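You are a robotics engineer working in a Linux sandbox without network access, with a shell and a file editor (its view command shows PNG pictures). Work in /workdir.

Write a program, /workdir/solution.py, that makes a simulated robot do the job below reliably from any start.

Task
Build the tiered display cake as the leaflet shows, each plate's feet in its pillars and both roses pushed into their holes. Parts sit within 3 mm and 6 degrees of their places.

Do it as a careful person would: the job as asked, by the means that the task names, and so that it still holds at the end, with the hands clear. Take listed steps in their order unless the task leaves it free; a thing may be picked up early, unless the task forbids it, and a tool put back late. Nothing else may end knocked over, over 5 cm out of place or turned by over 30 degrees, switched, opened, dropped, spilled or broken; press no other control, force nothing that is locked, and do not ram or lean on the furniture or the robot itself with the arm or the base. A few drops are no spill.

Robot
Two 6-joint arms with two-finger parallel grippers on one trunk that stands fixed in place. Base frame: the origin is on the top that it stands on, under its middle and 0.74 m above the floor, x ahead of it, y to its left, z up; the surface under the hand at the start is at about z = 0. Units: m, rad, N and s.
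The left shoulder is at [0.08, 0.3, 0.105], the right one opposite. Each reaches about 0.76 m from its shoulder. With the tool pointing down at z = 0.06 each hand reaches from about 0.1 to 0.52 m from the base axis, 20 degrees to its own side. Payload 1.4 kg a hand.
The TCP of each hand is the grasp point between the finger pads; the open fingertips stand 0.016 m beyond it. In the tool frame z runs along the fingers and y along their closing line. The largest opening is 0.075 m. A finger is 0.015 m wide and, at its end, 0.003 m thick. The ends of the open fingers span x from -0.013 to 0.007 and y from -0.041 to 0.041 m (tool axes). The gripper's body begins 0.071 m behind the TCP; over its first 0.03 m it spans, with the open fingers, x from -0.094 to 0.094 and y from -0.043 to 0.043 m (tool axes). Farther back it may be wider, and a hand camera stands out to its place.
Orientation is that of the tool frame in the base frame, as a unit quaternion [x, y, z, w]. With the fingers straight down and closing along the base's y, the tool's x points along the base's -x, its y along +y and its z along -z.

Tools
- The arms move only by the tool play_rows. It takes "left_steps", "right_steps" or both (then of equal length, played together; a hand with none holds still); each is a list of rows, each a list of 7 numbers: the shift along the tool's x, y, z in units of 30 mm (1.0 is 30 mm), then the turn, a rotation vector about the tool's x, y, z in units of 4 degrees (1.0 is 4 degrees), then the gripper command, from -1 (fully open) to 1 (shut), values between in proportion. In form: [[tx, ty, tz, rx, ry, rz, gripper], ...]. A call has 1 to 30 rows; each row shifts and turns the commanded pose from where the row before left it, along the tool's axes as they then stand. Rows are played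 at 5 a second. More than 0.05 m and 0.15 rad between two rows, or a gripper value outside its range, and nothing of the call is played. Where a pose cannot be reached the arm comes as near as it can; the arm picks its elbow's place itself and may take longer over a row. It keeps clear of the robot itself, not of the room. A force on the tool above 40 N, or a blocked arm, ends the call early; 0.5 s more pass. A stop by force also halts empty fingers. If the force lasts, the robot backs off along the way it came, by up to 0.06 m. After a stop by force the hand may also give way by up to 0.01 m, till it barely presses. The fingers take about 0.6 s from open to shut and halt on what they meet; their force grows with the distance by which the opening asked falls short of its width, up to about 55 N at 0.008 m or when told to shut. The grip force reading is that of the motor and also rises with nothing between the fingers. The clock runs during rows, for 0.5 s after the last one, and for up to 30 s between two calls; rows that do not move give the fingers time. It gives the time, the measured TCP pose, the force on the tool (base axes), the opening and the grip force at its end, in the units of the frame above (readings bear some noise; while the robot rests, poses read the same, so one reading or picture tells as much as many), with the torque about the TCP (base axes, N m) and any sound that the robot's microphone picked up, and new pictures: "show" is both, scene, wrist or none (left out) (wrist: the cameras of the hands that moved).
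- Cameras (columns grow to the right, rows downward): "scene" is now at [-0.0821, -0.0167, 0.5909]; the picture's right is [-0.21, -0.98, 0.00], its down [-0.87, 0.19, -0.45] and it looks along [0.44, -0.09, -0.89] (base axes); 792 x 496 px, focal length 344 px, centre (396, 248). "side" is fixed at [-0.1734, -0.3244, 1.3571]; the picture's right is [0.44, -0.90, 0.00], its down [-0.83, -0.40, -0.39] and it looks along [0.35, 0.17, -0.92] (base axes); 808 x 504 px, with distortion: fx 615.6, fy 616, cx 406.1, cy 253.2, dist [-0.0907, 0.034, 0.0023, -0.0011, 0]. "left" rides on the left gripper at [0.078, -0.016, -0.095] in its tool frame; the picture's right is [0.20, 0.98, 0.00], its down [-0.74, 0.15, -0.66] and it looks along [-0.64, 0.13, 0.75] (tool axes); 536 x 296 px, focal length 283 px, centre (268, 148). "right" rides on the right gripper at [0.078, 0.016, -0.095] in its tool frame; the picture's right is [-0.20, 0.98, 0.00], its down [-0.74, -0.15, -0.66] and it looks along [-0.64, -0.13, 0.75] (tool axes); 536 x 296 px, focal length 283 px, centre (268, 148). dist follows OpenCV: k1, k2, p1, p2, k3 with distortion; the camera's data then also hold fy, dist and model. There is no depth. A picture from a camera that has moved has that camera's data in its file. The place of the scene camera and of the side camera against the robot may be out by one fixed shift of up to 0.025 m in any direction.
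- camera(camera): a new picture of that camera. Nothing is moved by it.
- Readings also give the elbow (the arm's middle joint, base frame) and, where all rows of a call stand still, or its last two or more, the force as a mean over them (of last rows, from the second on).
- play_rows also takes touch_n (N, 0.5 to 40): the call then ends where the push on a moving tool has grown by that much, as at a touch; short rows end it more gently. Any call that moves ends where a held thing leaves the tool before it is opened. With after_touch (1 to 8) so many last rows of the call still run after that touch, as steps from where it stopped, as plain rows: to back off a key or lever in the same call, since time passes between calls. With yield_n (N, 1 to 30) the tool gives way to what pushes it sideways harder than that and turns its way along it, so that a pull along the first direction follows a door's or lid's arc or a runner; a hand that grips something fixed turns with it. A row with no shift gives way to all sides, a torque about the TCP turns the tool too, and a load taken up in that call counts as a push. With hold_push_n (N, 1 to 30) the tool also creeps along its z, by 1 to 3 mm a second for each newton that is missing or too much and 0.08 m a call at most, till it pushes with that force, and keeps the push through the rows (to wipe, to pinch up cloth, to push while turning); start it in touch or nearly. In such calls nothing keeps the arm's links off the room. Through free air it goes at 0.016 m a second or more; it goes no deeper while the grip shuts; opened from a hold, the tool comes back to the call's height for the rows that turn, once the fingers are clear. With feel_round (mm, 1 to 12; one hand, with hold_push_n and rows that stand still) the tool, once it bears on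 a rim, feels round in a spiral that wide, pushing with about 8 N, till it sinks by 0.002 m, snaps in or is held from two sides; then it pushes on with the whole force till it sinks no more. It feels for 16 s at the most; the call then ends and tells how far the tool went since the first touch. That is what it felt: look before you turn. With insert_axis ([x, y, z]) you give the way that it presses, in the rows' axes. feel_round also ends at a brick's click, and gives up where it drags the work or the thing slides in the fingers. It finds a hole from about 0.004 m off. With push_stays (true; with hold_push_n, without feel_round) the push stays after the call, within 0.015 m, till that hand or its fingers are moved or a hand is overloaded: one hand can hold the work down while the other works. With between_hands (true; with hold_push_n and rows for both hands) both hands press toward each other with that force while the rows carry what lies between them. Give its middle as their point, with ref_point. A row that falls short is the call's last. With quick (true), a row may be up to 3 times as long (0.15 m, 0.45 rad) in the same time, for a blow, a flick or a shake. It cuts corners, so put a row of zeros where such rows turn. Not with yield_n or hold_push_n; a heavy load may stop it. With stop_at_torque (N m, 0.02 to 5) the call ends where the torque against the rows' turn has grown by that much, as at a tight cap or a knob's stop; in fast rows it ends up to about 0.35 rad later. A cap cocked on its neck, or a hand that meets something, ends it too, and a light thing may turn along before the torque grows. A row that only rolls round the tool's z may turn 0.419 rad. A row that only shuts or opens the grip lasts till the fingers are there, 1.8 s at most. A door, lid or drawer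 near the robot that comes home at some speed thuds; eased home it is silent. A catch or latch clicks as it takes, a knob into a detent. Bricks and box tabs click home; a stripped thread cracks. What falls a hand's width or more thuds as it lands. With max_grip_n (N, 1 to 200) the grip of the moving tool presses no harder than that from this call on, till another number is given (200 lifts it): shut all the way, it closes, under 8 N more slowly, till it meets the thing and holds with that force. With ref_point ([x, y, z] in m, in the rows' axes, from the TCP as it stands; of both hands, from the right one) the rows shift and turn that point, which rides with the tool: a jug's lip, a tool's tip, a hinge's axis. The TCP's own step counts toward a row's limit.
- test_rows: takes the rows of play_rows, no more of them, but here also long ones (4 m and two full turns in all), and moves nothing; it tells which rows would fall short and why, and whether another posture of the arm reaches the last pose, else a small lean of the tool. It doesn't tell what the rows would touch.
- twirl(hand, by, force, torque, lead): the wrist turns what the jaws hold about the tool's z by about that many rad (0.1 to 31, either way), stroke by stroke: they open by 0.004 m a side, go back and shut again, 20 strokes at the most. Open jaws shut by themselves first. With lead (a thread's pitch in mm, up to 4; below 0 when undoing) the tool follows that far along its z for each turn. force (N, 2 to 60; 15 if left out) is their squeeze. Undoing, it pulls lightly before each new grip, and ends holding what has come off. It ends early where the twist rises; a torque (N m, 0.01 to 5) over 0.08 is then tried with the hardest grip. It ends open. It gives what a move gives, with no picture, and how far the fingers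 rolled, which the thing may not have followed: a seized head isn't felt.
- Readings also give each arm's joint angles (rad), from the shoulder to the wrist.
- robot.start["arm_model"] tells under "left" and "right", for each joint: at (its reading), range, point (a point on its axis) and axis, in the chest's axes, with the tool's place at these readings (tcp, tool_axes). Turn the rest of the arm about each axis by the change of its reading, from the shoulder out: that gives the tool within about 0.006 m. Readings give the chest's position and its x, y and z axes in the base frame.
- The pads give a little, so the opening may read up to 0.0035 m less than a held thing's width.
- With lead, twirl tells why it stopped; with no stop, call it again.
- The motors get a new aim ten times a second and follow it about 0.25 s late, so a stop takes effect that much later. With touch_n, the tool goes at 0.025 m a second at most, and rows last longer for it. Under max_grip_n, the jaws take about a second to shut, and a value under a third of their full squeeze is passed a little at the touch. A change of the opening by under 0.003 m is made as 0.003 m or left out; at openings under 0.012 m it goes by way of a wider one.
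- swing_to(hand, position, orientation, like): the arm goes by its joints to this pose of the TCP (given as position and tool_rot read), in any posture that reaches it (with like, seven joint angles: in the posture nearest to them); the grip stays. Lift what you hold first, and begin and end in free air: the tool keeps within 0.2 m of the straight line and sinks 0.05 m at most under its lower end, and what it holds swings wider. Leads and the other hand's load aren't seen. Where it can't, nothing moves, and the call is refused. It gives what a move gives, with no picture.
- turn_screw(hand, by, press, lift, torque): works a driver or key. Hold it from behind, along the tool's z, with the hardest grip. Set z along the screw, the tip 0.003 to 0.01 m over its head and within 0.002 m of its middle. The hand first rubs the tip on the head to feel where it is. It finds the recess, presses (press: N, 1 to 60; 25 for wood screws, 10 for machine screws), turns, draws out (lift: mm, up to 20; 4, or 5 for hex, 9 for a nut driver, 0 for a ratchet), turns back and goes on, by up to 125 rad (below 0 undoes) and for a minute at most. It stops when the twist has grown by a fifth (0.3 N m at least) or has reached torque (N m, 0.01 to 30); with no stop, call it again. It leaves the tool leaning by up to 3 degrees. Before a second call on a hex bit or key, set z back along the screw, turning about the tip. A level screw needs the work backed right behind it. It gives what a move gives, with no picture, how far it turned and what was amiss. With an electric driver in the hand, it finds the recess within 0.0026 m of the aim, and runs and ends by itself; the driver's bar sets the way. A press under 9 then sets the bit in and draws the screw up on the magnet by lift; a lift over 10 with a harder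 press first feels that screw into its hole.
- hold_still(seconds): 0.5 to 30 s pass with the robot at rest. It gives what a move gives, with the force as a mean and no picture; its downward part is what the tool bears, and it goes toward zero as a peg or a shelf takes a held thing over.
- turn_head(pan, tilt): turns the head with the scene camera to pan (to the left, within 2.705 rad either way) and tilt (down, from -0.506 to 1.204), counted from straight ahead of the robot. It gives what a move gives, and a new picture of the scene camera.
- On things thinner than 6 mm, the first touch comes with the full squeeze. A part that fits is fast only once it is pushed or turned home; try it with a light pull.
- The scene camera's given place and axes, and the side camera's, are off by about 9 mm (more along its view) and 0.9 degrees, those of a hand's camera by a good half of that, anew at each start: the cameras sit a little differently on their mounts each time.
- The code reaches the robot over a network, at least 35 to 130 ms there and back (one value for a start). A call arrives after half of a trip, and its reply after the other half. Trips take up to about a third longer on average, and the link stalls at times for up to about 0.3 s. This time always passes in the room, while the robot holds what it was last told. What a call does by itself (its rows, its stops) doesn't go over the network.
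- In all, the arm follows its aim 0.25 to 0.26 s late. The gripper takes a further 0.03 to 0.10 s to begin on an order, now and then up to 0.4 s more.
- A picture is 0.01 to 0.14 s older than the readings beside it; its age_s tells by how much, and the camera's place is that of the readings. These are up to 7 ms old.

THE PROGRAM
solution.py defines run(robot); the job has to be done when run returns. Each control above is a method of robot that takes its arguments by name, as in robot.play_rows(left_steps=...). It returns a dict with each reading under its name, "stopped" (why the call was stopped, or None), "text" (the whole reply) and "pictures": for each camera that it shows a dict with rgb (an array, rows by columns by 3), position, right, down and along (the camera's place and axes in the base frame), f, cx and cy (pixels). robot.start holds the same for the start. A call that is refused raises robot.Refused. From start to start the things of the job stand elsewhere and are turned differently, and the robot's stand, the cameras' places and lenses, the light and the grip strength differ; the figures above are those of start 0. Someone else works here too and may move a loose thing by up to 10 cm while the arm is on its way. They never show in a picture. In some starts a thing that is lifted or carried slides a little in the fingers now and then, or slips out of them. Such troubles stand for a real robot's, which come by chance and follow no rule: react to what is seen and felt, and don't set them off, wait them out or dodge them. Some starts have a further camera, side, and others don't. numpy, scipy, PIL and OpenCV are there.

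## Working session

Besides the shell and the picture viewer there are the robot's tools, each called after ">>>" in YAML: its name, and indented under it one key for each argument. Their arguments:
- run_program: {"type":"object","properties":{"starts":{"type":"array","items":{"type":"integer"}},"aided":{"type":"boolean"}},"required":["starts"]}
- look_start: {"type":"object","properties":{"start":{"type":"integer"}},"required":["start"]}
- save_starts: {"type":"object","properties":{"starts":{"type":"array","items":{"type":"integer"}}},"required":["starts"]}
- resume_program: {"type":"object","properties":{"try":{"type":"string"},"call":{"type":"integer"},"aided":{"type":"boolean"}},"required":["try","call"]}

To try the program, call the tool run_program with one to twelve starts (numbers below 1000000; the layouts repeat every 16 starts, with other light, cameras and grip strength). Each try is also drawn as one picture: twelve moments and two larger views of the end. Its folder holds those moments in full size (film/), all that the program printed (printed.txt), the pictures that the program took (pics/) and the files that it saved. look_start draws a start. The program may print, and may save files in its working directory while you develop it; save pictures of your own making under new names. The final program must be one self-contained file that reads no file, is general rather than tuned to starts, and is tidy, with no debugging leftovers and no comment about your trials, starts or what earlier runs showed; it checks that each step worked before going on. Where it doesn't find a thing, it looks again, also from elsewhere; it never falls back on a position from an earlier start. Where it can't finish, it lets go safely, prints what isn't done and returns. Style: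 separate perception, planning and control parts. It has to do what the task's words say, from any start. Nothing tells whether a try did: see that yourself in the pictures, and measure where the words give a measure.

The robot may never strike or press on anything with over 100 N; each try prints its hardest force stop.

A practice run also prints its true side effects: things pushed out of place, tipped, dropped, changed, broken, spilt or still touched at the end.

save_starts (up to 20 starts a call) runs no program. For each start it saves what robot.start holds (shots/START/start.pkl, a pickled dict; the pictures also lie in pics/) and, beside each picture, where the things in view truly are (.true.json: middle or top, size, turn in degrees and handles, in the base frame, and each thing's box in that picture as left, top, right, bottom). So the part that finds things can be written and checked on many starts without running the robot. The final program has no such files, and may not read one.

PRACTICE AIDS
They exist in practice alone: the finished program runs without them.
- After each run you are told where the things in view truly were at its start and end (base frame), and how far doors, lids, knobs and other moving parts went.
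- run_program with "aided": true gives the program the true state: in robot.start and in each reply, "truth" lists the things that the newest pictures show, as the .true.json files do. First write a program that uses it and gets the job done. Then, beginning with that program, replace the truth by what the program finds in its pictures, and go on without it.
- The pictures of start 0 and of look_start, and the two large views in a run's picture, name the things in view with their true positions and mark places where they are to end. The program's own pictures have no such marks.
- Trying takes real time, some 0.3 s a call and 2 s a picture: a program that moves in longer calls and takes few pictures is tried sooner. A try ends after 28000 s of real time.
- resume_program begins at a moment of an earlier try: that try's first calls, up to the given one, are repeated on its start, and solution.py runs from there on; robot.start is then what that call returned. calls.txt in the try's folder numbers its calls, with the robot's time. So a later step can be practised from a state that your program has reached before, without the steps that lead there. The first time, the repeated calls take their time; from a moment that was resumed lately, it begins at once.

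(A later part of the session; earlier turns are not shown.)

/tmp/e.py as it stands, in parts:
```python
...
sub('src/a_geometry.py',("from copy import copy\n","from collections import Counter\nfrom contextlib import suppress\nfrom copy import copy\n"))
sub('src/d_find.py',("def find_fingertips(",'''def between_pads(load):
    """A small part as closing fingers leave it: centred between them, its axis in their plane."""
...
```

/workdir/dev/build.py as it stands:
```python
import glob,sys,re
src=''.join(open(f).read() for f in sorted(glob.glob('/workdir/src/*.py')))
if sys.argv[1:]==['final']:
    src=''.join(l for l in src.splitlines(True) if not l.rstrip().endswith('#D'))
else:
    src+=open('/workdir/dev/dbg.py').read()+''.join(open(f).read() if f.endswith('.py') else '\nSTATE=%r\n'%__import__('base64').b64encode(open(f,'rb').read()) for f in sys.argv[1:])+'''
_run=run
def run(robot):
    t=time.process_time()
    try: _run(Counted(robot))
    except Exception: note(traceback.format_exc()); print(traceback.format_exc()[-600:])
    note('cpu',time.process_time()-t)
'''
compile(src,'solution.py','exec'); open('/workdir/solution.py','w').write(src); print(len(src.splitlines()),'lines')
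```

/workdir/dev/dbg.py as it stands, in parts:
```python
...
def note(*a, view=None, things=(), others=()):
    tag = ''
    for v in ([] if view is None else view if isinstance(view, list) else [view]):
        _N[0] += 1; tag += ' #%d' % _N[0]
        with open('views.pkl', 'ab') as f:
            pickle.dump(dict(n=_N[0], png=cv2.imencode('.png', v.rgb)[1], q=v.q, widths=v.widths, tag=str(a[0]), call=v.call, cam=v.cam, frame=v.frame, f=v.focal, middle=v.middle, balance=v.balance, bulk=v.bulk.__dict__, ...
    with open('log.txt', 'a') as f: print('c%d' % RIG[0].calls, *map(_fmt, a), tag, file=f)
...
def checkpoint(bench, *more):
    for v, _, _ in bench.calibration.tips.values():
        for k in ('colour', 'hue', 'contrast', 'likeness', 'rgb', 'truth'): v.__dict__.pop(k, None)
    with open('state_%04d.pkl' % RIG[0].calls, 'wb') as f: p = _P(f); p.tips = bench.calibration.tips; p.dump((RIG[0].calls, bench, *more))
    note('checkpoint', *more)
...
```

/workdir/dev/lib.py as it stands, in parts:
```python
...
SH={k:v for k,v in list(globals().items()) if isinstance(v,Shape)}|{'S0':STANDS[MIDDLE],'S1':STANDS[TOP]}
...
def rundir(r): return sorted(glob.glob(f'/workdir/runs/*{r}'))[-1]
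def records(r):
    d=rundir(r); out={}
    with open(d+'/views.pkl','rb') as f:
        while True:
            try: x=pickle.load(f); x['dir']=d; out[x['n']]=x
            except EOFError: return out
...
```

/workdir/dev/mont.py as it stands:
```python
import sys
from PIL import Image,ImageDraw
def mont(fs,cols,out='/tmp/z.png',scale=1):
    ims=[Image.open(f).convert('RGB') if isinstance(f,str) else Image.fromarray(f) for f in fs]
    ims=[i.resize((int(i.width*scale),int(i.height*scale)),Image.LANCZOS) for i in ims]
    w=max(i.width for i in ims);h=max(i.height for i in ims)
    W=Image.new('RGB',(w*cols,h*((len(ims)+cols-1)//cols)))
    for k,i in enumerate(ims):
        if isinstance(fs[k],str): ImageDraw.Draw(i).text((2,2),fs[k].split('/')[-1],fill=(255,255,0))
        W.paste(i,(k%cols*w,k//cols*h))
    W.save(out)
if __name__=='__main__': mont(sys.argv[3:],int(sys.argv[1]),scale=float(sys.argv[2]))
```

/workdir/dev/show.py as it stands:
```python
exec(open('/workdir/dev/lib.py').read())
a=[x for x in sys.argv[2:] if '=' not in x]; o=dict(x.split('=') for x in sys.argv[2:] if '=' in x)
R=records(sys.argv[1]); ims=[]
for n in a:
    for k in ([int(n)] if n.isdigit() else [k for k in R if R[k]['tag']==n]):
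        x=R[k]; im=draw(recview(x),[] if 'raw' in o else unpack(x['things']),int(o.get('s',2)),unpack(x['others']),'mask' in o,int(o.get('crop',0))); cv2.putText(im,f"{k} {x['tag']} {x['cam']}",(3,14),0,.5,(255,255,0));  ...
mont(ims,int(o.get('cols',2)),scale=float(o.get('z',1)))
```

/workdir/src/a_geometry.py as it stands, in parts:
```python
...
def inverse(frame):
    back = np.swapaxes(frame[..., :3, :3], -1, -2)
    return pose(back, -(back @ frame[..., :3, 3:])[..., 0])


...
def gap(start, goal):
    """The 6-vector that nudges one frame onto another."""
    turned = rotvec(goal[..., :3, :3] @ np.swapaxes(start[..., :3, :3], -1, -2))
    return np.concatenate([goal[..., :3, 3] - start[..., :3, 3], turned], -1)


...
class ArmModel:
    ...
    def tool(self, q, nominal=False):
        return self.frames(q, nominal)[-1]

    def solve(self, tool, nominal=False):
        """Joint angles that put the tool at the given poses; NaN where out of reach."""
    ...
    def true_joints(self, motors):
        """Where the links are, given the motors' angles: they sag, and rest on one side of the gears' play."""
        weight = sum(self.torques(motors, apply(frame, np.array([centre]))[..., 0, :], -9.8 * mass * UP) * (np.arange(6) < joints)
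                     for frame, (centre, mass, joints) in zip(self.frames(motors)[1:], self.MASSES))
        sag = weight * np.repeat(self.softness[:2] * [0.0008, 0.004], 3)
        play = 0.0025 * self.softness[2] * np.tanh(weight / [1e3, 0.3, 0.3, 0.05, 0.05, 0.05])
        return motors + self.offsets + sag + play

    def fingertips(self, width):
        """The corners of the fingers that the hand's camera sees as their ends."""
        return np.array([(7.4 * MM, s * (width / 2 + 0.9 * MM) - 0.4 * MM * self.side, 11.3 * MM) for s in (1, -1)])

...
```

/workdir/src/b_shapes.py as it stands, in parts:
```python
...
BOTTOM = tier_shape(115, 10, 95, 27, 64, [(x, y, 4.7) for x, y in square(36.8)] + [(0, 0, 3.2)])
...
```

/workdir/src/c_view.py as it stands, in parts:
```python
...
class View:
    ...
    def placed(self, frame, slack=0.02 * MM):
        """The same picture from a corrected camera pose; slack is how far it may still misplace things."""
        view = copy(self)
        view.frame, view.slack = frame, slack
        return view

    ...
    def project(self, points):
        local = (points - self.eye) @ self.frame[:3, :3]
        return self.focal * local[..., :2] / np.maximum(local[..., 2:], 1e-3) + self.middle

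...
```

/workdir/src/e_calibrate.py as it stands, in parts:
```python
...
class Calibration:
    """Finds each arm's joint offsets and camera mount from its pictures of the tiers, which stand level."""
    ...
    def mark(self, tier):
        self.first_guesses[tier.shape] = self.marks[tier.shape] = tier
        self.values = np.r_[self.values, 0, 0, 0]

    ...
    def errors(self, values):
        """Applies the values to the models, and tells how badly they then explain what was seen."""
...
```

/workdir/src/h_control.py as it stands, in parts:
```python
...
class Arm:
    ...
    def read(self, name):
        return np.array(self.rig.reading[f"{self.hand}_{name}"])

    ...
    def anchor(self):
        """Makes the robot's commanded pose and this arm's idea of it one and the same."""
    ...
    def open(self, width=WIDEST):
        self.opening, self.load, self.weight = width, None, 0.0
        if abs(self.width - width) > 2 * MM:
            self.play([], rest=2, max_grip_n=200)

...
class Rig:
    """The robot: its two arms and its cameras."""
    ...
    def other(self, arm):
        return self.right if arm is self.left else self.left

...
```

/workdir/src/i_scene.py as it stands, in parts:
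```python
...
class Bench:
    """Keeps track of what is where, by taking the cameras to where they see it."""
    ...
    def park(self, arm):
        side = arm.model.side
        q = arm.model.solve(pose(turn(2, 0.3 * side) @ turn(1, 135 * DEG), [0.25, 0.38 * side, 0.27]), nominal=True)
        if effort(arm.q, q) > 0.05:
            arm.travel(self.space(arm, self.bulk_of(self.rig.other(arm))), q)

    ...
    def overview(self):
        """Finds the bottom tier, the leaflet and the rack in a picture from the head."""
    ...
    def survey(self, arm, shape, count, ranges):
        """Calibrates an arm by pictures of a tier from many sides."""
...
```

```bash
cd /workdir && sed -i "2d; s#sub('src/d_find.py'#sub('src/e_calibrate.py'#" /tmp/e.py && python3 /tmp/e.py && python3 dev/build.py; cat > dev/l.sh <<'E'
#!/bin/bash
# l.sh RUN [from] [to] [file]
d=$(ls -d /workdir/runs/*$1 | tail -1)
awk -v a=${2:-0} -v b=${3:-99999} '{ if (match($1,/^c[0-9]+$/)) n=substr($1,2)+0; if (n>=a && n<=b) print }' $d/${4:-log}.txt | sed -E 's/  +/ /g; s/\[ /[/g; s/ \]/]/g; s/(-?[0-9]+\.[0-9]{3})[0-9]+/\1/g; s/ (cake|sugar)//g; s/([ [-])0\./\1./g' | cut -c1-${W:-230}
E
chmod +x dev/l.sh; dev/l.sh 017_start0 | grep -v "^ " | head -60; python3 - <<'E'
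exec(open('/workdir/dev/lib.py').read())
R=records('017_start0'); last={}
for k,x in R.items():
    for t in x['truth'] or []:
        if t['name'] in('middle cake tier','leaflet') and last.get(t['name'])!=t['centre']: print(k,x['call'],t['name'],t['centre']); last[t['name']]=t['centre']
E
```

```text
1933 lines
c3 overview < [.314 -.131 .036] tilt .6 az -170 s .88> [< [.577 .123 .131] tilt 25.0 az 2 s .88> < [.309 .154 .010] tilt .0 az -31 s .79>] 
c7 cal left .535 .724 .059 #1
c9 cal left .688 .699 .284 #2
c11 cal left .643 .683 .268 #3
c13 cal left .883 .807 .658 #4
c15 cal left .798 .751 1.205 #5
c17 cal left .936 .843 1.909 #6
c19 cal left .977 .877 .773 #7
c21 cal left .941 .864 .715 #8
c23 cal left .784 .734 .709 #9
c26 cal left .980 .901 .705 #10
c30 cal right .515 .809 .675 #11
c32 cal right .758 .792 .664 #12
c34 cal right .784 .801 .818 #13
c36 cal right .736 .832 .913 #14
c38 cal right .789 .801 1.005 #15
c41 cal right .850 .742 1.012 #16
c43 cal right .927 .865 1.001 #17
c45 cal right .956 .821 1.012 #18
c47 cal right .699 .829 1.379 #19
c49 cal right .679 .828 1.544 #20
c51 tier < [.302 -.396 .063] tilt .0 az -169 s .65> #21
c51 tier < [.471 -.401 .060] tilt .0 az -172 s .69> #22
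c53 cal right .813 .758 1.533 #23
c56 cal right .752 .709 1.515 #24
c58 cal right .772 .816 1.54 #25
c60 cal right .792 .673 1.525 #26
c62 cal right .829 .705 1.499 #27
c65 cal right .775 .701 1.493 #28
c65 calibrated [.177 -.108 -.037 .133 -1.459 .309 .313 .531 -.001 -.902 -.071 -1.354 .157 -.026 -.771 -.094 .140 -.294 -.619 -.812 -.871 -.264 .269 .430 -.215 -.730 .117
c67 overview < [.314 -.131 .036] tilt .6 az -169 s .86> [< [.589 .104 .130] tilt 25.0 az 1 s .79> < [.321 .136 .010] tilt .0 az -32 s .82> < [.302 -.396 .017] tilt .0 az 0 s .00> < [.302 -.396 .003] tilt .0 az 0 s .00> < [.471 -.4
c68 stock [<red rose [.464 .177 .011] tilt 54.0 az -143 s .95> <pink rose [.496 -.032 .012] tilt 53.9 az -175 s .94> <tall pillar [.124 .194 .030] tilt .4 az 67 s .69> <tall pillar [.226 .110 .031] tilt .5 az 48 s .67> <tall pilla
c70 stock [] #30
c72 stock [<red rose [.452 .170 .020] tilt .4 az 144 s .67>] #31
c74 stock [<tall pillar [.201 .064 .030] tilt .5 az 16 s .64> <short pillar [.426 .029 .007] tilt 90.4 az 44 s .63> <short pillar [.151 -.097 .009] tilt 90.1 az -64 s .62>] #32
c76 stock [<pink rose [.482 -.033 .019] tilt .3 az 166 s .74> <tall pillar [.204 .063 .035] tilt .6 az -171 s .58> <short pillar [.151 -.096 .008] tilt 92.0 az -64 s .57> <short pillar [.426 .030 .008] tilt 90.2 az 43 s .60>] #33
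c78 stock [] #34
c80 stock [] #35
c82 stock [] #36
c82 checkpoint 0 pink rose 
c84 stock [<pink rose [.481 -.034 .022] tilt .1 az -142 s .81> <short pillar [.426 .028 .011] tilt 90.5 az 44 s .71> <short pillar [.510 -.126 .009] tilt 91.9 az 89 s .65>] #37
c86 located <pink rose [.481 -.034 .022] tilt .1 az -142 s .81> <pink rose [.481 -.032 .020] tilt 1.2 az -1 s .69> TRUE pink rose [.467, -.037, .019] tilt 0 yaw 66.0 #38 #39
c86 pick right 6.639 .049 [-.117 .635 -.763] [.642 . -.766 -.008 . .012] 
c90 hover <pink rose [.483 -.034 .021] tilt 1.1 az -19 s .66> .767 TRUE pink rose [.467, -.037, .019] tilt 0 yaw 66.0 #40
c101 closing [-1.112 .501 -.425 .051 .178 .035] 
c102 Traceback (most recent call last):
NameError: name 'between_pads' is not defined
c102 cpu 68.77 
1 7 middle cake tier [0.29, -0.4, 0.063]
1 7 leaflet [0.606, 0.101, 0.133]
15 38 middle cake tier [0.281, -0.401, 0.071]
16 41 middle cake tier [0.286, -0.399, 0.063]
```

View /workdir/runs/017_start0/film.png

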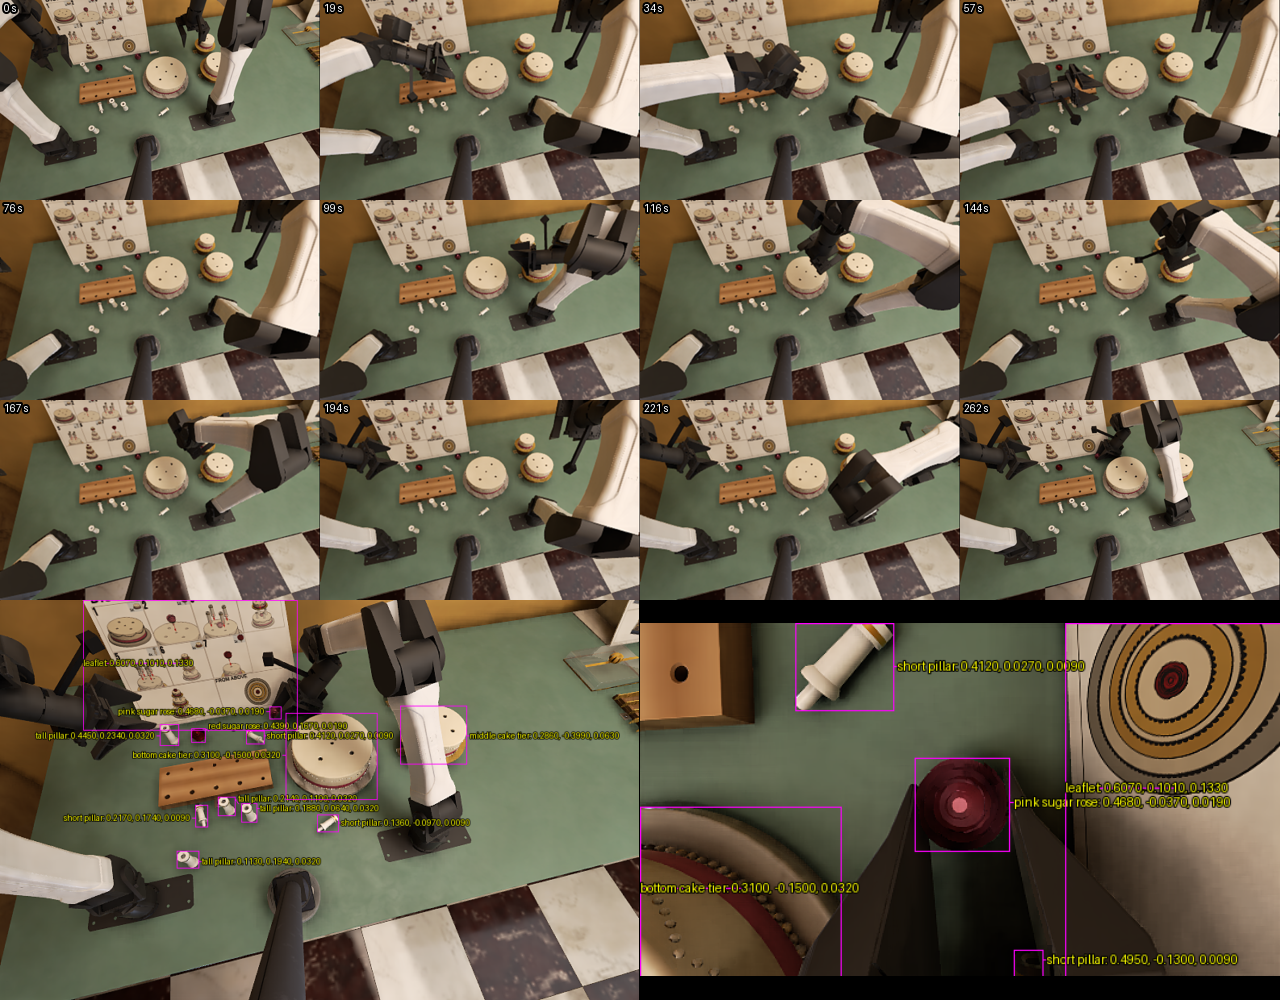

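>>> run_program:
  starts: [0]
  aided: true

```text
start 0: the program ran to its end; ended at 318 s after 149 calls; force stops 0; side effects: none; picture: runs/018_start0/film.png
truly, at the start (base frame, m): middle cake tier middle [0.29, -0.4, 0.063], turned -90.0 degrees; top cake tier middle [0.455, -0.405, 0.06], turned -90.0 degrees; tall pillar middle [0.188, 0.064, 0.032], turned -111.0 degrees; short pillar middle [0.136, -0.097, 0.009], turned 26.0 degrees; tall pillar middle [0.113, 0.194, 0.032], turned 49.0 degrees; short pillar middle [0.217, 0.174, 0.009], turned 101.0 degrees; tall pillar middle [0.445, 0.234, 0.032], turned -107.0 degrees; short pillar middle [0.495, -0.13, 0.009], turned -177.0 degrees; tall pillar middle [0.214, 0.11, 0.032], turned 165.0 degrees; short pillar middle [0.412, 0.027, 0.009], turned 133.0 degrees; pink sugar rose middle [0.467, -0.037, 0.019], turned 66.0 degrees; red sugar rose middle [0.439, 0.167, 0.019], turned 26.0 degrees; bottom cake tier middle [0.31, -0.15, 0.032], turned -90.0 degrees; leaflet middle [0.606, 0.101, 0.133], turned -89.0 degrees
truly, at the end (base frame, m): middle cake tier middle [0.29, -0.4, 0.063], turned -90.0 degrees; top cake tier middle [0.455, -0.405, 0.06], turned -90.0 degrees; tall pillar middle [0.188, 0.064, 0.032], turned -111.0 degrees; short pillar middle [0.136, -0.097, 0.009], turned 26.0 degrees; tall pillar middle [0.113, 0.194, 0.032], turned 49.0 degrees; short pillar middle [0.217, 0.174, 0.009], turned 101.0 degrees; tall pillar middle [0.445, 0.234, 0.032], turned -107.0 degrees; short pillar middle [0.495, -0.13, 0.009], turned -177.0 degrees; tall pillar middle [0.214, 0.11, 0.032], turned 165.0 degrees; short pillar middle [0.412, 0.027, 0.009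], turned 133.0 degrees; pink sugar rose middle [0.31, -0.151, 0.07], turned -161.0 degrees; red sugar rose middle [0.439, 0.167, 0.019], turned 26.0 degrees; bottom cake tier middle [0.31, -0.15, 0.032], turned -90.0 degrees; leaflet middle [0.606, 0.101, 0.133], turned -89.0 degrees
pink rose: it is not in the left hand
tall pillar: the left camera cannot get a sight of the place
tall pillar: the left camera cannot get a sight of the place
tall pillar: the left camera cannot get a sight of the place
tall pillar: the left camera cannot get a sight of the place
Traceback (most recent call last):
  File "solution.py", line 1931, in run
    try: _run(Counted(robot))
         ~~~~^^^^^^^^^^^^^^^^
  File "solution.py", line 1862, in run
    Fitting(bench, step).carry_out()
    ~~~~~~~~~~~~~~~~~~~~~~~~~~~~~~^^
  File "solution.py", line 1682, in carry_out
    raise Setback(f"the {self.name} could not be put in place")
<run_path>.Setback: the tall pillar could not be put in place
```

```bash
cd /workdir && W=190 dev/l.sh _start0 44 | grep -v "^ \| stock\| anchor" | head -120
```

```text
c45 cal right .837 .826 1.371 #18
c47 cal right .929 .854 1.407 #19
c50 cal right .689 .795 1.581 #20
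c52 tier < [.309 -.394 .065] tilt .0 az 161 s .70> #21
c52 tier < [.474 -.398 .062] tilt .0 az 83 s .61> #22
c54 cal right .723 .797 1.611 #23
c57 cal right .813 .748 1.609 #24
c59 cal right .665 .676 1.675 #25
c61 cal right .683 .713 1.654 #26
c63 cal right .800 .714 1.688 #27
c66 cal right .706 .664 1.677 #28
c66 calibrated [.166 .094 -.284 .068 -1.375 .199 .206 .459 -.332 -.824 -.030 -1.446 .180 .014 -.786 -.030 .188 -.009 -.865 -.625 -.128 -.206 .083 1.191 -.387 -.282 .412
c68 overview < [.314 -.131 .036] tilt .6 az -169 s .87> [< [.588 .104 .130] tilt 25.0 az 1 s .78> < [.320 .137 .010] tilt .0 az -34 s .80> < [.307 -.397 .017] tilt .0 az 0 s .00> < [.307 -.3
c69 checkpoint 0 pink rose 
c73 located <pink rose [.477 -.031 .022] tilt .1 az -93 s .84> <pink rose [.477 -.031 .020] tilt 1.2 az -85 s .73> TRUE pink rose [.467, -.037, .019] tilt 0 yaw 66.0 #31 #32
c73 pick right 6.824 .049 [.409 -.265 -.872] [.5 . -.866 -.006 -. .013] 
c79 hover <pink rose [.479 -.031 .021] tilt 3.3 az -97 s .76> .808 TRUE pink rose [.467, -.037, .019] tilt 0 yaw 66.0 #33
c92 closing [-.486 .240 -.199 -.054 .074 .093] 
c93 gripped .032 
c95 held <pink rose [.470 -.029 .056] tilt .2 az -54 s .58> [.076 -1.379 1.458 -2.682 .055 -.029] TRUE pink rose [.457, -.034, .052] tilt 4 yaw 66.0 #34
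c95 onward left 10.15 True [.985 -.092 -.141] [.349 .144 .151] 
c101 held <pink rose [.357 .149 .148] tilt 77.1 az -117 s .50> [3.353 2.315 -.660 1.444 -1.752 -3.217] TRUE pink rose [.349, .152, .148] tilt 79 yaw -57.0 #35 #36
c106 held <pink rose [.357 .153 .146] tilt 78.5 az -114 s .47> [-.345 4.256 -1.960 1.586 .275 3.310] TRUE pink rose [.349, .152, .148] tilt 79 yaw -57.0 #37 #38
c111 closing [-.177 .472 -.617 .442 .147 .190] 
c112 gripped .045 
c112 SETBACK it is not in the left hand 
c112 onward right 2.552 False [-.135 .465 -.874] [.325 -.149 .085] 
c118 held <pink rose [.327 -.151 .108] tilt 1.4 az -26 s .52> [3.128 -1.566 3.776 .821 1.082 -.066] TRUE pink rose [.313, -.153, .108] tilt 1 yaw -161.0 #39 #40
c129 held <pink rose [.323 -.147 .086] tilt 3.2 az 118 s .51> [-.049 -.018 .219 -2.867 -1.493 .209] TRUE pink rose [.31, -.149, .086] tilt 2 yaw -161.0 #41 #42
c129 aimed [-.770 .206 -.416 2.813 1.471 -.] 
c138 held <pink rose [.323 -.148 .087] tilt 1.1 az 162 s .50> [.475 -.598 .063 -.632 -.786 .049] TRUE pink rose [.31, -.15, .086] tilt 2 yaw -161.0 #43 #44
c138 aimed [-.434 .149 -1.058 .341 1.067 -.] 
c139 lowered .010 [-.683 -.586 -10.864 -.756 .263 .316] 
c140 pressed 3 .010 [-1.033 .477 -10.626 -.171 -.385 .186] 
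c141 pressed 5 .009 [-1.244 1.169 -9.185 .149 -.193 .165] 
c142 pressed 8 .007 [-.949 1.620 -7.343 .320 -.003 .091] 
c143 pressed 12 .004 [-.990 2.276 -4.919 .639 -.150 .049] 
c144 pressed 16 -.001 [-1.573 2.994 1.107 1.143 -.277 .087] 
c149 check <pink rose [.323 -.148 .070] tilt 4.1 az -15 s .68> [-.247 -.47 .180 1.042 3.961 .009] TRUE pink rose [.31, -.151, .07] tilt 2 yaw -161.0 #45 #46
c149 checkpoint 1 tall pillar 
c149 SETBACK the left camera cannot get a sight of the place 
c149 SETBACK the left camera cannot get a sight of the place 
c149 SETBACK the left camera cannot get a sight of the place 
c149 SETBACK the left camera cannot get a sight of the place 
c149 Traceback (most recent call last):
<run_path>.Setback: the tall pillar could not be put in place
c149 cpu 51.89 
```

```bash
cd /workdir && cat >> dev/lib.py <<'E'
class _U(pickle.Unpickler):
    def persistent_load(s,k): return None if k in('*robot','*none') else np.zeros((296,536,3),'uint8') if k=='*pic' else SH.get(k) or globals()[k]
def state(r,n=0): return _U(open(sorted(glob.glob(rundir(r)+'/state_*.pkl'))[n],'rb')).load()[1]
E
cat > /tmp/a.py <<'E'
exec(open('/workdir/dev/lib.py').read())
np.set_printoptions(precision=1)
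b=state('018_start0'); c=b.calibration
e=c.errors(c.values); print(c.values[:21],c.values[21:42],c.values[42:],sep='\n')
for m in c.models:
    for mo,sh,seen,sc in c.sightings[m]:
        cam=m.tool(m.true_joints(mo))@m.mount; g=gap(seen,inverse(cam)@c.marks[sh].frame)
        qq=m.solve(c.marks[sh].frame@inverse(seen)@inverse(m.mount))
        print(np.degrees(mo).round(0),g*([1e3]*3+[57.3]*3),sc@g,np.degrees(qq-m.true_joints(mo)))
    v,w,px=c.tips[m]; print(v.placed(m.mount).project(m.fingertips(w))-px,v.focal)
E
python3 /tmp/a.py; python3 dev/show.py 018_start0 13 15 35 36 37 38 s=2 cols=2 z=0.75
```

```text
[ 0.2  0.1 -0.3  0.1 -1.4  0.2  0.2  0.5 -0.3 -0.8 -0.  -1.4  0.2  0.  -0.8 -0.   0.2 -0.  -0.9 -0.6 -0.1]
[-0.2  0.1  1.2 -0.4 -0.3  0.4  0.4 -1.1  2.4 -2.5  0.  -0.7  1.1  0.   0.5 -0.6  0.3  0.7  1.5 -0.4 -0.6]
[ 0.3 -0.6 -0.3 -0.  -0.1 -0.1 -0.1 -0.   0. ]
[-31.  -1. 111.  39. -51. -49.] [ 0.3  0.6  0.6 -0.   0.  -0.2] [ 0.7  1.3  1.1  0.1  0.5 -0.9] [ 0.1  0.1  0.1 -0.2 -0.1 -0.1]
[-61.  -8. 107.  48.   0.  11.] [-2.  -0.4 -0.1  0.1 -0.5  0.3] [-4.8 -0.8 -0.4  0.7 -1.   1.4] [-0.1  0.1 -0.1  0.1 -0.2  0.5]
[-65.   8.  93.  50.  13. 103.] [ 0.3 -0.4 -0.5 -0.1  0.   0.1] [ 0.8 -0.9 -0.9 -0.7  0.2  0.1] [ 0.2 -0.1  0.  -0.  -0.2  0.2]
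[-36.  13.  82.  71. -30.  74.] [-0.1 -0.   0.6  0.  -0.4  0.1] [-0.3 -0.   0.9  0.3 -1.   0.2] [ 0.   0.5 -0.6  0.4 -0.1  0.5]
[-66.  28.  59.  78.   7. -10.] [-0.  -0.   0.5 -0.1  0.  -0.1] [-0.1 -0.1  0.8 -0.5  0.1 -0.4] [ 0.  -0.2  0.4 -0.3  0.  -0. ]
[-43.  36.  52.  81. -32. -90.] [ 0.2 -0.  -0.3  0.1  0.  -0.2] [ 0.4 -0.  -0.5  0.5  0.1 -0.9] [ 0.  -0.3  0.4 -0.3 -0.1 -0.2]
[ -79.    1.   99.   46.   22. -104.] [ 0.2 -0.1  0.1 -0.1  0.1 -0.1] [ 0.4 -0.2  0.1 -0.5  0.1 -0.1] [-0.1  0.1 -0.1  0.1  0.2 -0.2]
[ -70.  -22.  134.   13.    9. -104.] [ 0.   0.2 -0.5 -0.1  0.  -0.2] [ 0.1  0.5 -0.8 -0.3 -0.  -1. ] [-0.2 -0.1  0.1  0.   0.3 -0.3]
[-71. -24. 137.  15.  25. 111.] [ 0.3  0.3 -0.2 -0.1 -0.1  0.1] [ 0.6  0.7 -0.1 -0.2 -0.5  0.5] [ 0.  -0.  -0.1  0.1 -0.1  0.2]
[-85.  31.  70.  74.  50. 100.] [-0.2 -0.5 -0.2  0.   0.   0.1] [-0.4 -1.1 -0.5 -0.1  0.2  0.7] [ 0.1 -0.3  0.4 -0.4  0.   0.3]
[[-0.1  0.3]
 [ 0.  -0.1]] 282.8
[  8. -15. 109.  74.  24. -18.] [ 0.   0.1 -0.8 -0.3 -0.1  0.1] [ 0.1  0.4 -1.5 -1.9 -0.2  0.5] [-0.1 -0.6  0.4 -0.1  0.   0.2]
[18. -4. 96. 84. 15. 76.] [-0.6 -0.1 -0.6 -0.5  0.1  0.4] [-1.5 -0.2 -1.1 -2.5  0.8  2. ] [ 0.6 -0.7  0.6 -0.4 -0.6  1. ]
[-11.  -6. 113.  79.  45. 103.] [ 1.5  0.5 -1.3  0.1  0.3  0.1] [ 3.5  1.1 -2.7  0.9  0.8  0.1] [-0.2 -0.1 -0.2  0.1 -0.  -0.2]
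[ 25. -34. 124.  63.   8.  89.] [-1.1 -0.  -1.8 -0.  -0.1  0.2] [-2.6 -0.  -3.6 -0.6 -0.   0.9] [ 0.5 -0.3 -0.1  0.3 -0.3  0.6]
[ 53. -15. 109.  75. -22. 102.] [-1.1  0.6 -0.6 -0.6 -0.1  0.1] [-2.8  1.4 -1.2 -3.4  1.1  0.4] [ 1.   0.3 -0.1  0.5 -0.8  1.3]
[ 24. -77. 143.  63.  13.  95.] [ 0.4 -4.4  3.8  0.9 -0.6  0.2] [  0.9 -10.5   5.1   2.8  -5.6   2. ] [-9.5  1.7  0.6 -0.6  8.9 -5. ]
[ 38. -56. 127.  74. -15. -85.] [-0.2 -0.3  5.2 -0.9  0.3 -0.2] [-0.5 -0.8  8.1 -2.1  3.2  0.4] [-3.9  0.   0.9 -1.8  3.5 -3.5]
[  78.  -32.  117.   87.  -49. -105.] [-0.9 -3.7  3.5  0.2  0.7 -1. ] [-2.  -8.7  4.8 -1.6  4.2 -4.8] [-1.2  0.   0.9 -2.5  0.1 -3.3]
[ 41.  -7.  95.  89. -16. -98.] [ 2.5  0.5 -0.4  0.4 -0.   0.2] [ 6.1  1.2 -0.5  1.8 -1.   0.4] [ 0.7 -0.3  0.3  0.3 -0.5  0.9]
[-45. -44. 136.  88.  64. 102.] [ 0.8 -7.8  4.  -0.  -0.9 -0.7] [  1.8 -18.6   5.1  -3.8  -3.3  -1.1] [ 4.1  0.3  0.8 -7.1 -0.1  7.2]
[-37. -17. 116.  74.  10. 102.] [-0.1  0.5  0.6 -0.1 -0.2 -0.3] [-0.2  1.1  1.3 -0.1 -1.2 -1.6] [-0.2  0.4 -0.3  0.3  0.1 -0.3]
[-41. -38. 124.  72.  21. -46.] [-0.   0.6 -0.8 -0.1  0.3 -0.2] [-0.1  1.4 -1.2 -0.8  0.5 -0.7] [-0.5 -0.  -0.1  0.3  0.4 -0.8]
[  14.  -19.  127.   71.  -34. -107.] [-1.1  0.   0.1  0.1  0.1  0.1] [-2.7  0.1  0.2  0.5  1.1  0.7] [ 0.2  0.6 -0.3  0.1 -0.1  0.3]
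[  9.  -5. 117.  44. -36. -91.] [-0.6  0.2  0.6  0.   0.6  0. ] [-1.5  0.3  1.1  0.   2.4 -0.1] [-0.   0.8 -1.1  0.9  0.  -0.1]
[-34.  15.  83.  76.  32. -81.] [ 1.4 -0.5 -0.1 -0.2 -0.  -0. ] [ 3.3 -1.1 -0.5 -1.  -0.  -0.3] [-0.1 -0.4  0.7 -0.3  0.2 -0. ]
[-44.  18.  92.  67.  50. 102.] [ 0.7  0.3 -0.1  0.3 -0.1 -0. ] [ 1.7  0.7 -0.1  0.6 -1.  -0.4] [-0.3  0.3 -0.1  0.1  0.4 -0.4]
[[ 0.2 -0.3]
 [ 0.7  0.2]] 282.8
```

View /tmp/z.png

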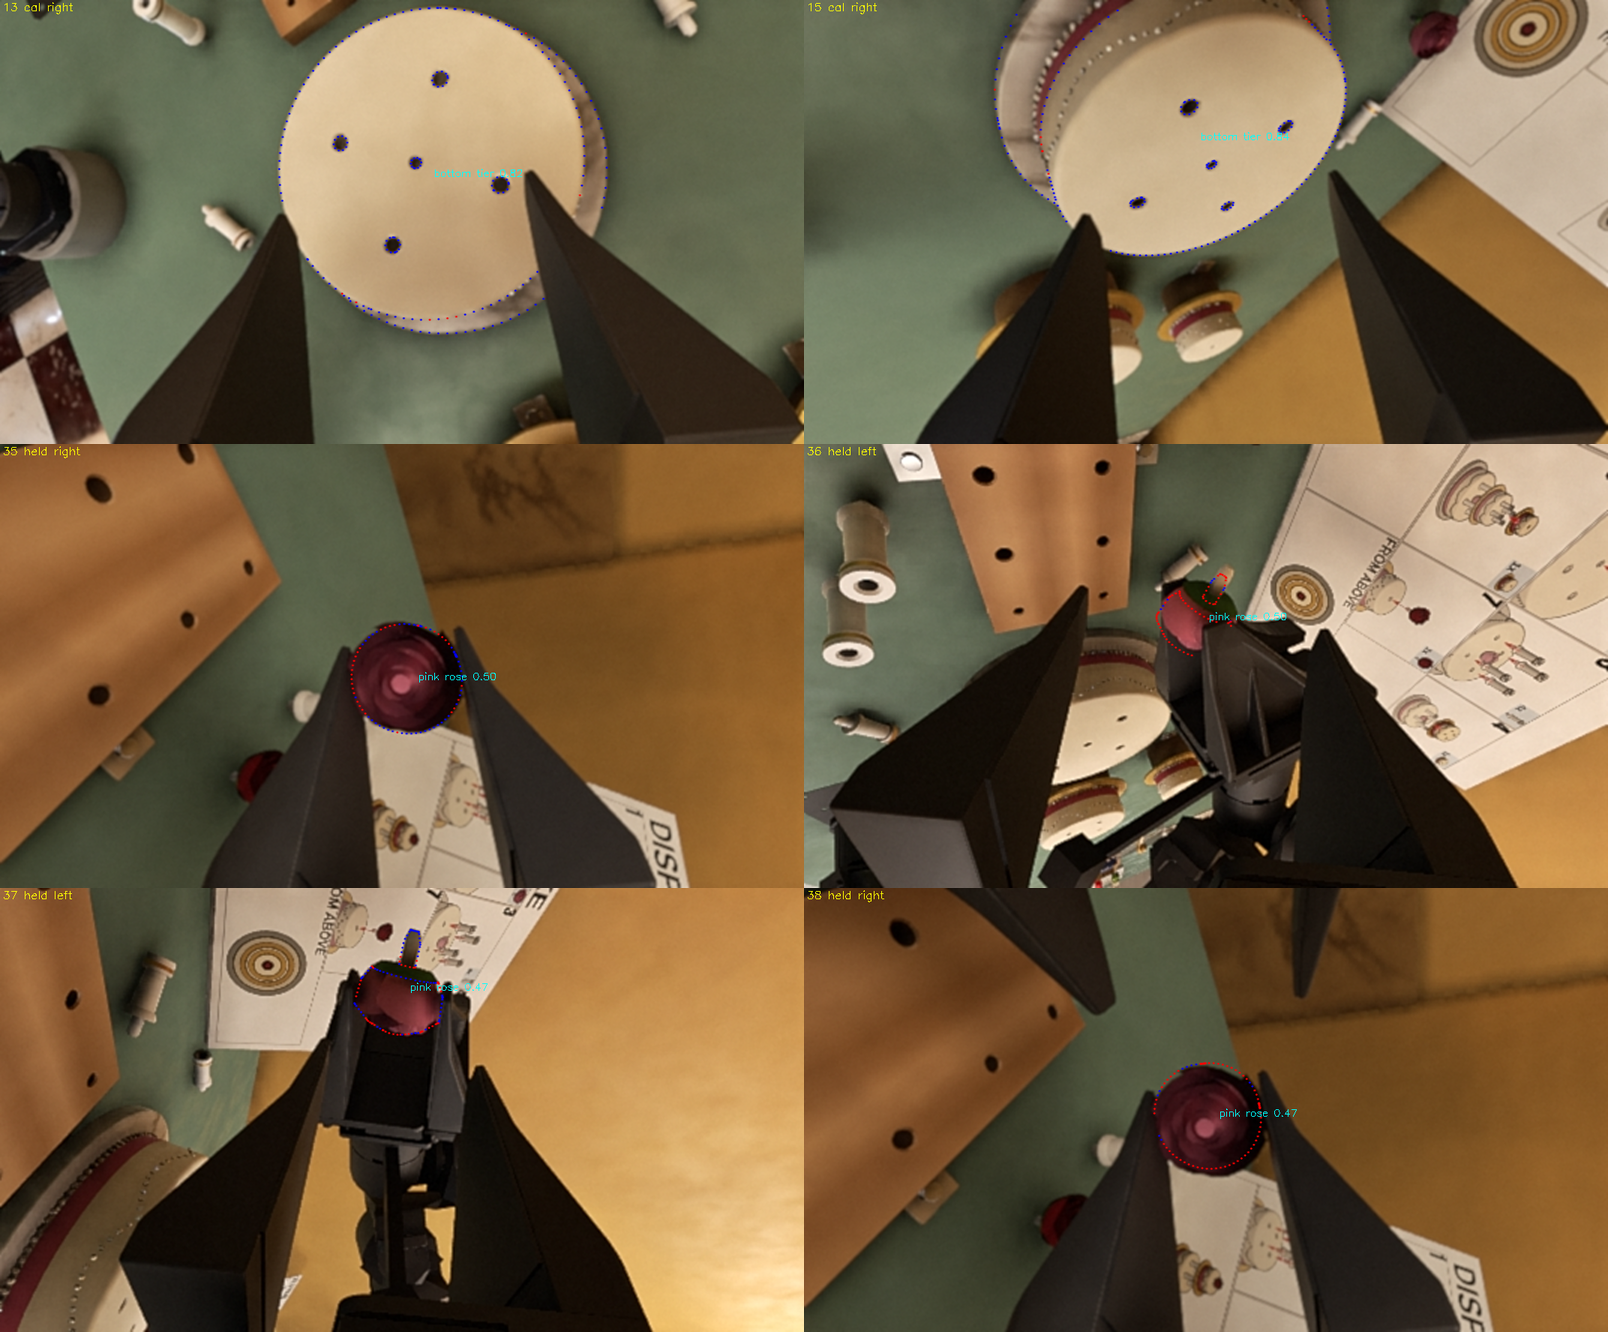

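```bash
cd /workdir && cat > dev/x6.py <<'E'

def run(robot):
    b=Bench(Rig(robot)); rig=b.rig; H=[]
    add=b.calibration.add
    for arm in rig.arms: arm.anchor()
    b.overview(); b.calibration.mark(b.tiers[BOTTOM]); b.park(rig.left)
    def add2(s,model,motors,view,tier):
        a=rig.arms[model.side<0]; H.append((a.hand,a.motors,a.heading,a.read('joint angles'))); _add(s,model,motors,view,tier)
    _add=Calibration.add; Calibration.add=add2
    for arm in rig.arms:
        b.park(rig.other(arm))
        try: b.survey(arm,BOTTOM,36,(0.2,0.26,0.32))
        except Setback as e: note(e)
    checkpoint(b); pickle.dump(H,open('H.pkl','wb'))
E
python3 dev/build.py dev/x6.py
```

```text
1947 lines
```

>>> run_program:
  starts: [0,3,11]
  aided: true

```text
start 0: the program ran to its end; ended at 281 s after 151 calls; force stops 0; side effects: none; picture: runs/019_start0/film.png
truly, at the start (base frame, m): middle cake tier middle [0.29, -0.4, 0.063], turned -90.0 degrees; top cake tier middle [0.455, -0.405, 0.06], turned -90.0 degrees; tall pillar middle [0.188, 0.064, 0.032], turned -111.0 degrees; short pillar middle [0.136, -0.097, 0.009], turned 26.0 degrees; tall pillar middle [0.113, 0.194, 0.032], turned 49.0 degrees; short pillar middle [0.217, 0.174, 0.009], turned 101.0 degrees; tall pillar middle [0.445, 0.234, 0.032], turned -107.0 degrees; short pillar middle [0.495, -0.13, 0.009], turned -177.0 degrees; tall pillar middle [0.214, 0.11, 0.032], turned 165.0 degrees; short pillar middle [0.412, 0.027, 0.009], turned 133.0 degrees; pink sugar rose middle [0.467, -0.037, 0.019], turned 66.0 degrees; red sugar rose middle [0.439, 0.167, 0.019], turned 26.0 degrees; bottom cake tier middle [0.31, -0.15, 0.032], turned -90.0 degrees; leaflet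 middle [0.606, 0.101, 0.133], turned -89.0 degrees
truly, at the end (base frame, m): middle cake tier middle [0.29, -0.4, 0.063], turned -90.0 degrees; top cake tier middle [0.455, -0.405, 0.06], turned -90.0 degrees; tall pillar middle [0.188, 0.064, 0.032], turned -111.0 degrees; short pillar middle [0.136, -0.097, 0.009], turned 26.0 degrees; tall pillar middle [0.113, 0.194, 0.032], turned 49.0 degrees; short pillar middle [0.217, 0.174, 0.009], turned 101.0 degrees; tall pillar middle [0.445, 0.234, 0.032], turned -107.0 degrees; short pillar middle [0.495, -0.13, 0.009], turned -177.0 degrees; tall pillar middle [0.214, 0.11, 0.032], turned 165.0 degrees; short pillar middle [0.412, 0.027, 0.009], turned 133.0 degrees; pink sugar rose middle [0.467, -0.037, 0.019], turned 66.0 degrees; red sugar rose middle [0.439, 0.167, 0.019], turned 26.0 degrees; bottom cake tier middle [0.31, -0.15, 0.032], turned -90.0 degrees

start 3: the program ran to its end; ended at 293 s after 151 calls; force stops 0; side effects: none; picture: runs/019_start3/film.png
truly, at the start (base frame, m): middle cake tier middle [0.29, -0.45, 0.063], turned -90.0 degrees; top cake tier middle [0.455, -0.455, 0.06], turned -90.0 degrees; tall pillar middle [0.125, -0.009, 0.032], turned -15.0 degrees; short pillar middle [0.358, 0.223, 0.009], turned -100.0 degrees; tall pillar middle [0.15, 0.091, 0.032], turned -163.0 degrees; short pillar middle [0.431, 0.229, 0.009], turned 91.0 degrees; tall pillar middle [0.237, 0.028, 0.032], turned 28.0 degrees; short pillar middle [0.395, 0.09, 0.009], turned 31.0 degrees; tall pillar middle [0.423, 0.16, 0.032], turned -102.0 degrees; short pillar middle [0.499, -0.285, 0.009], turned 81.0 degrees; pink sugar rose middle [0.435, 0.098, 0.019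], turned -135.0 degrees; red sugar rose middle [0.201, 0.152, 0.019], turned 151.0 degrees; bottom cake tier middle [0.31, -0.2, 0.032], turned -90.0 degrees; leaflet middle [0.592, 0.063, 0.133], turned -86.0 degrees
truly, at the end (base frame, m): middle cake tier middle [0.29, -0.45, 0.063], turned -90.0 degrees; top cake tier middle [0.455, -0.455, 0.06], turned -90.0 degrees; tall pillar middle [0.125, -0.009, 0.032], turned -15.0 degrees; short pillar middle [0.358, 0.223, 0.009], turned -100.0 degrees; tall pillar middle [0.15, 0.091, 0.032], turned -163.0 degrees; short pillar middle [0.431, 0.229, 0.009], turned 91.0 degrees; tall pillar middle [0.237, 0.028, 0.032], turned 28.0 degrees; short pillar middle [0.395, 0.09, 0.009], turned 31.0 degrees; tall pillar middle [0.423, 0.16, 0.032], turned -102.0 degrees; short pillar middle [0.499, -0.285, 0.009], turned 81.0 degrees; pink sugar rose middle [0.435, 0.098, 0.019], turned -135.0 degrees; red sugar rose middle [0.201, 0.152, 0.019], turned 151.0 degrees; bottom cake tier middle [0.31, -0.2, 0.032], turned -90.0 degrees

start 11: the program ran to its end; ended at 286 s after 151 calls; force stops 0; side effects: none; picture: runs/019_start11/film.png
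truly, at the start (base frame, m): middle cake tier middle [0.29, -0.3, 0.063], turned -90.0 degrees; top cake tier middle [0.455, -0.305, 0.06], turned -90.0 degrees; tall pillar middle [0.424, 0.193, 0.032], turned 142.0 degrees; short pillar middle [0.479, 0.415, 0.009], turned -136.0 degrees; tall pillar middle [0.396, 0.136, 0.032], turned 122.0 degrees; short pillar middle [0.164, 0.08, 0.009], turned -171.0 degrees; tall pillar middle [0.189, 0.405, 0.032], turned -1.0 degrees; short pillar middle [0.363, 0.448, 0.009], turned 176.0 degrees; tall pillar middle [0.234, 0.269, 0.032], turned 133.0 degrees; short pillar middle [0.39, 0.265, 0.009], turned 119.0 degrees; pink sugar rose middle [0.419, 0.328, 0.019], turned -34.0 degrees; red sugar rose middle [0.134, 0.002, 0.019], turned -139.0 degrees; leaflet middle [0.582, 0.143, 0.133], turned -82.0 degrees; bottom cake tier middle [0.31, -0.05, 0.032], turned -90.0 degrees
truly, at the end (base frame, m): middle cake tier middle [0.29, -0.3, 0.063], turned -90.0 degrees; top cake tier middle [0.455, -0.305, 0.06], turned -90.0 degrees; tall pillar middle [0.424, 0.193, 0.032], turned 142.0 degrees; short pillar middle [0.479, 0.415, 0.009], turned -136.0 degrees; tall pillar middle [0.396, 0.136, 0.032], turned 122.0 degrees; short pillar middle [0.164, 0.08, 0.009], turned -171.0 degrees; tall pillar middle [0.189, 0.405, 0.032], turned -1.0 degrees; short pillar middle [0.363, 0.448, 0.009], turned 176.0 degrees; tall pillar middle [0.234, 0.269, 0.032], turned 133.0 degrees; short pillar middle [0.39, 0.265, 0.009], turned 119.0 degrees; pink sugar rose middle [0.419, 0.328, 0.019], turned -34.0 degrees; red sugar rose middle [0.134, 0.002, 0.019], turned -139.0 degrees; bottom cake tier middle [0.31, -0.05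, 0.032], turned -90.0 degrees
```

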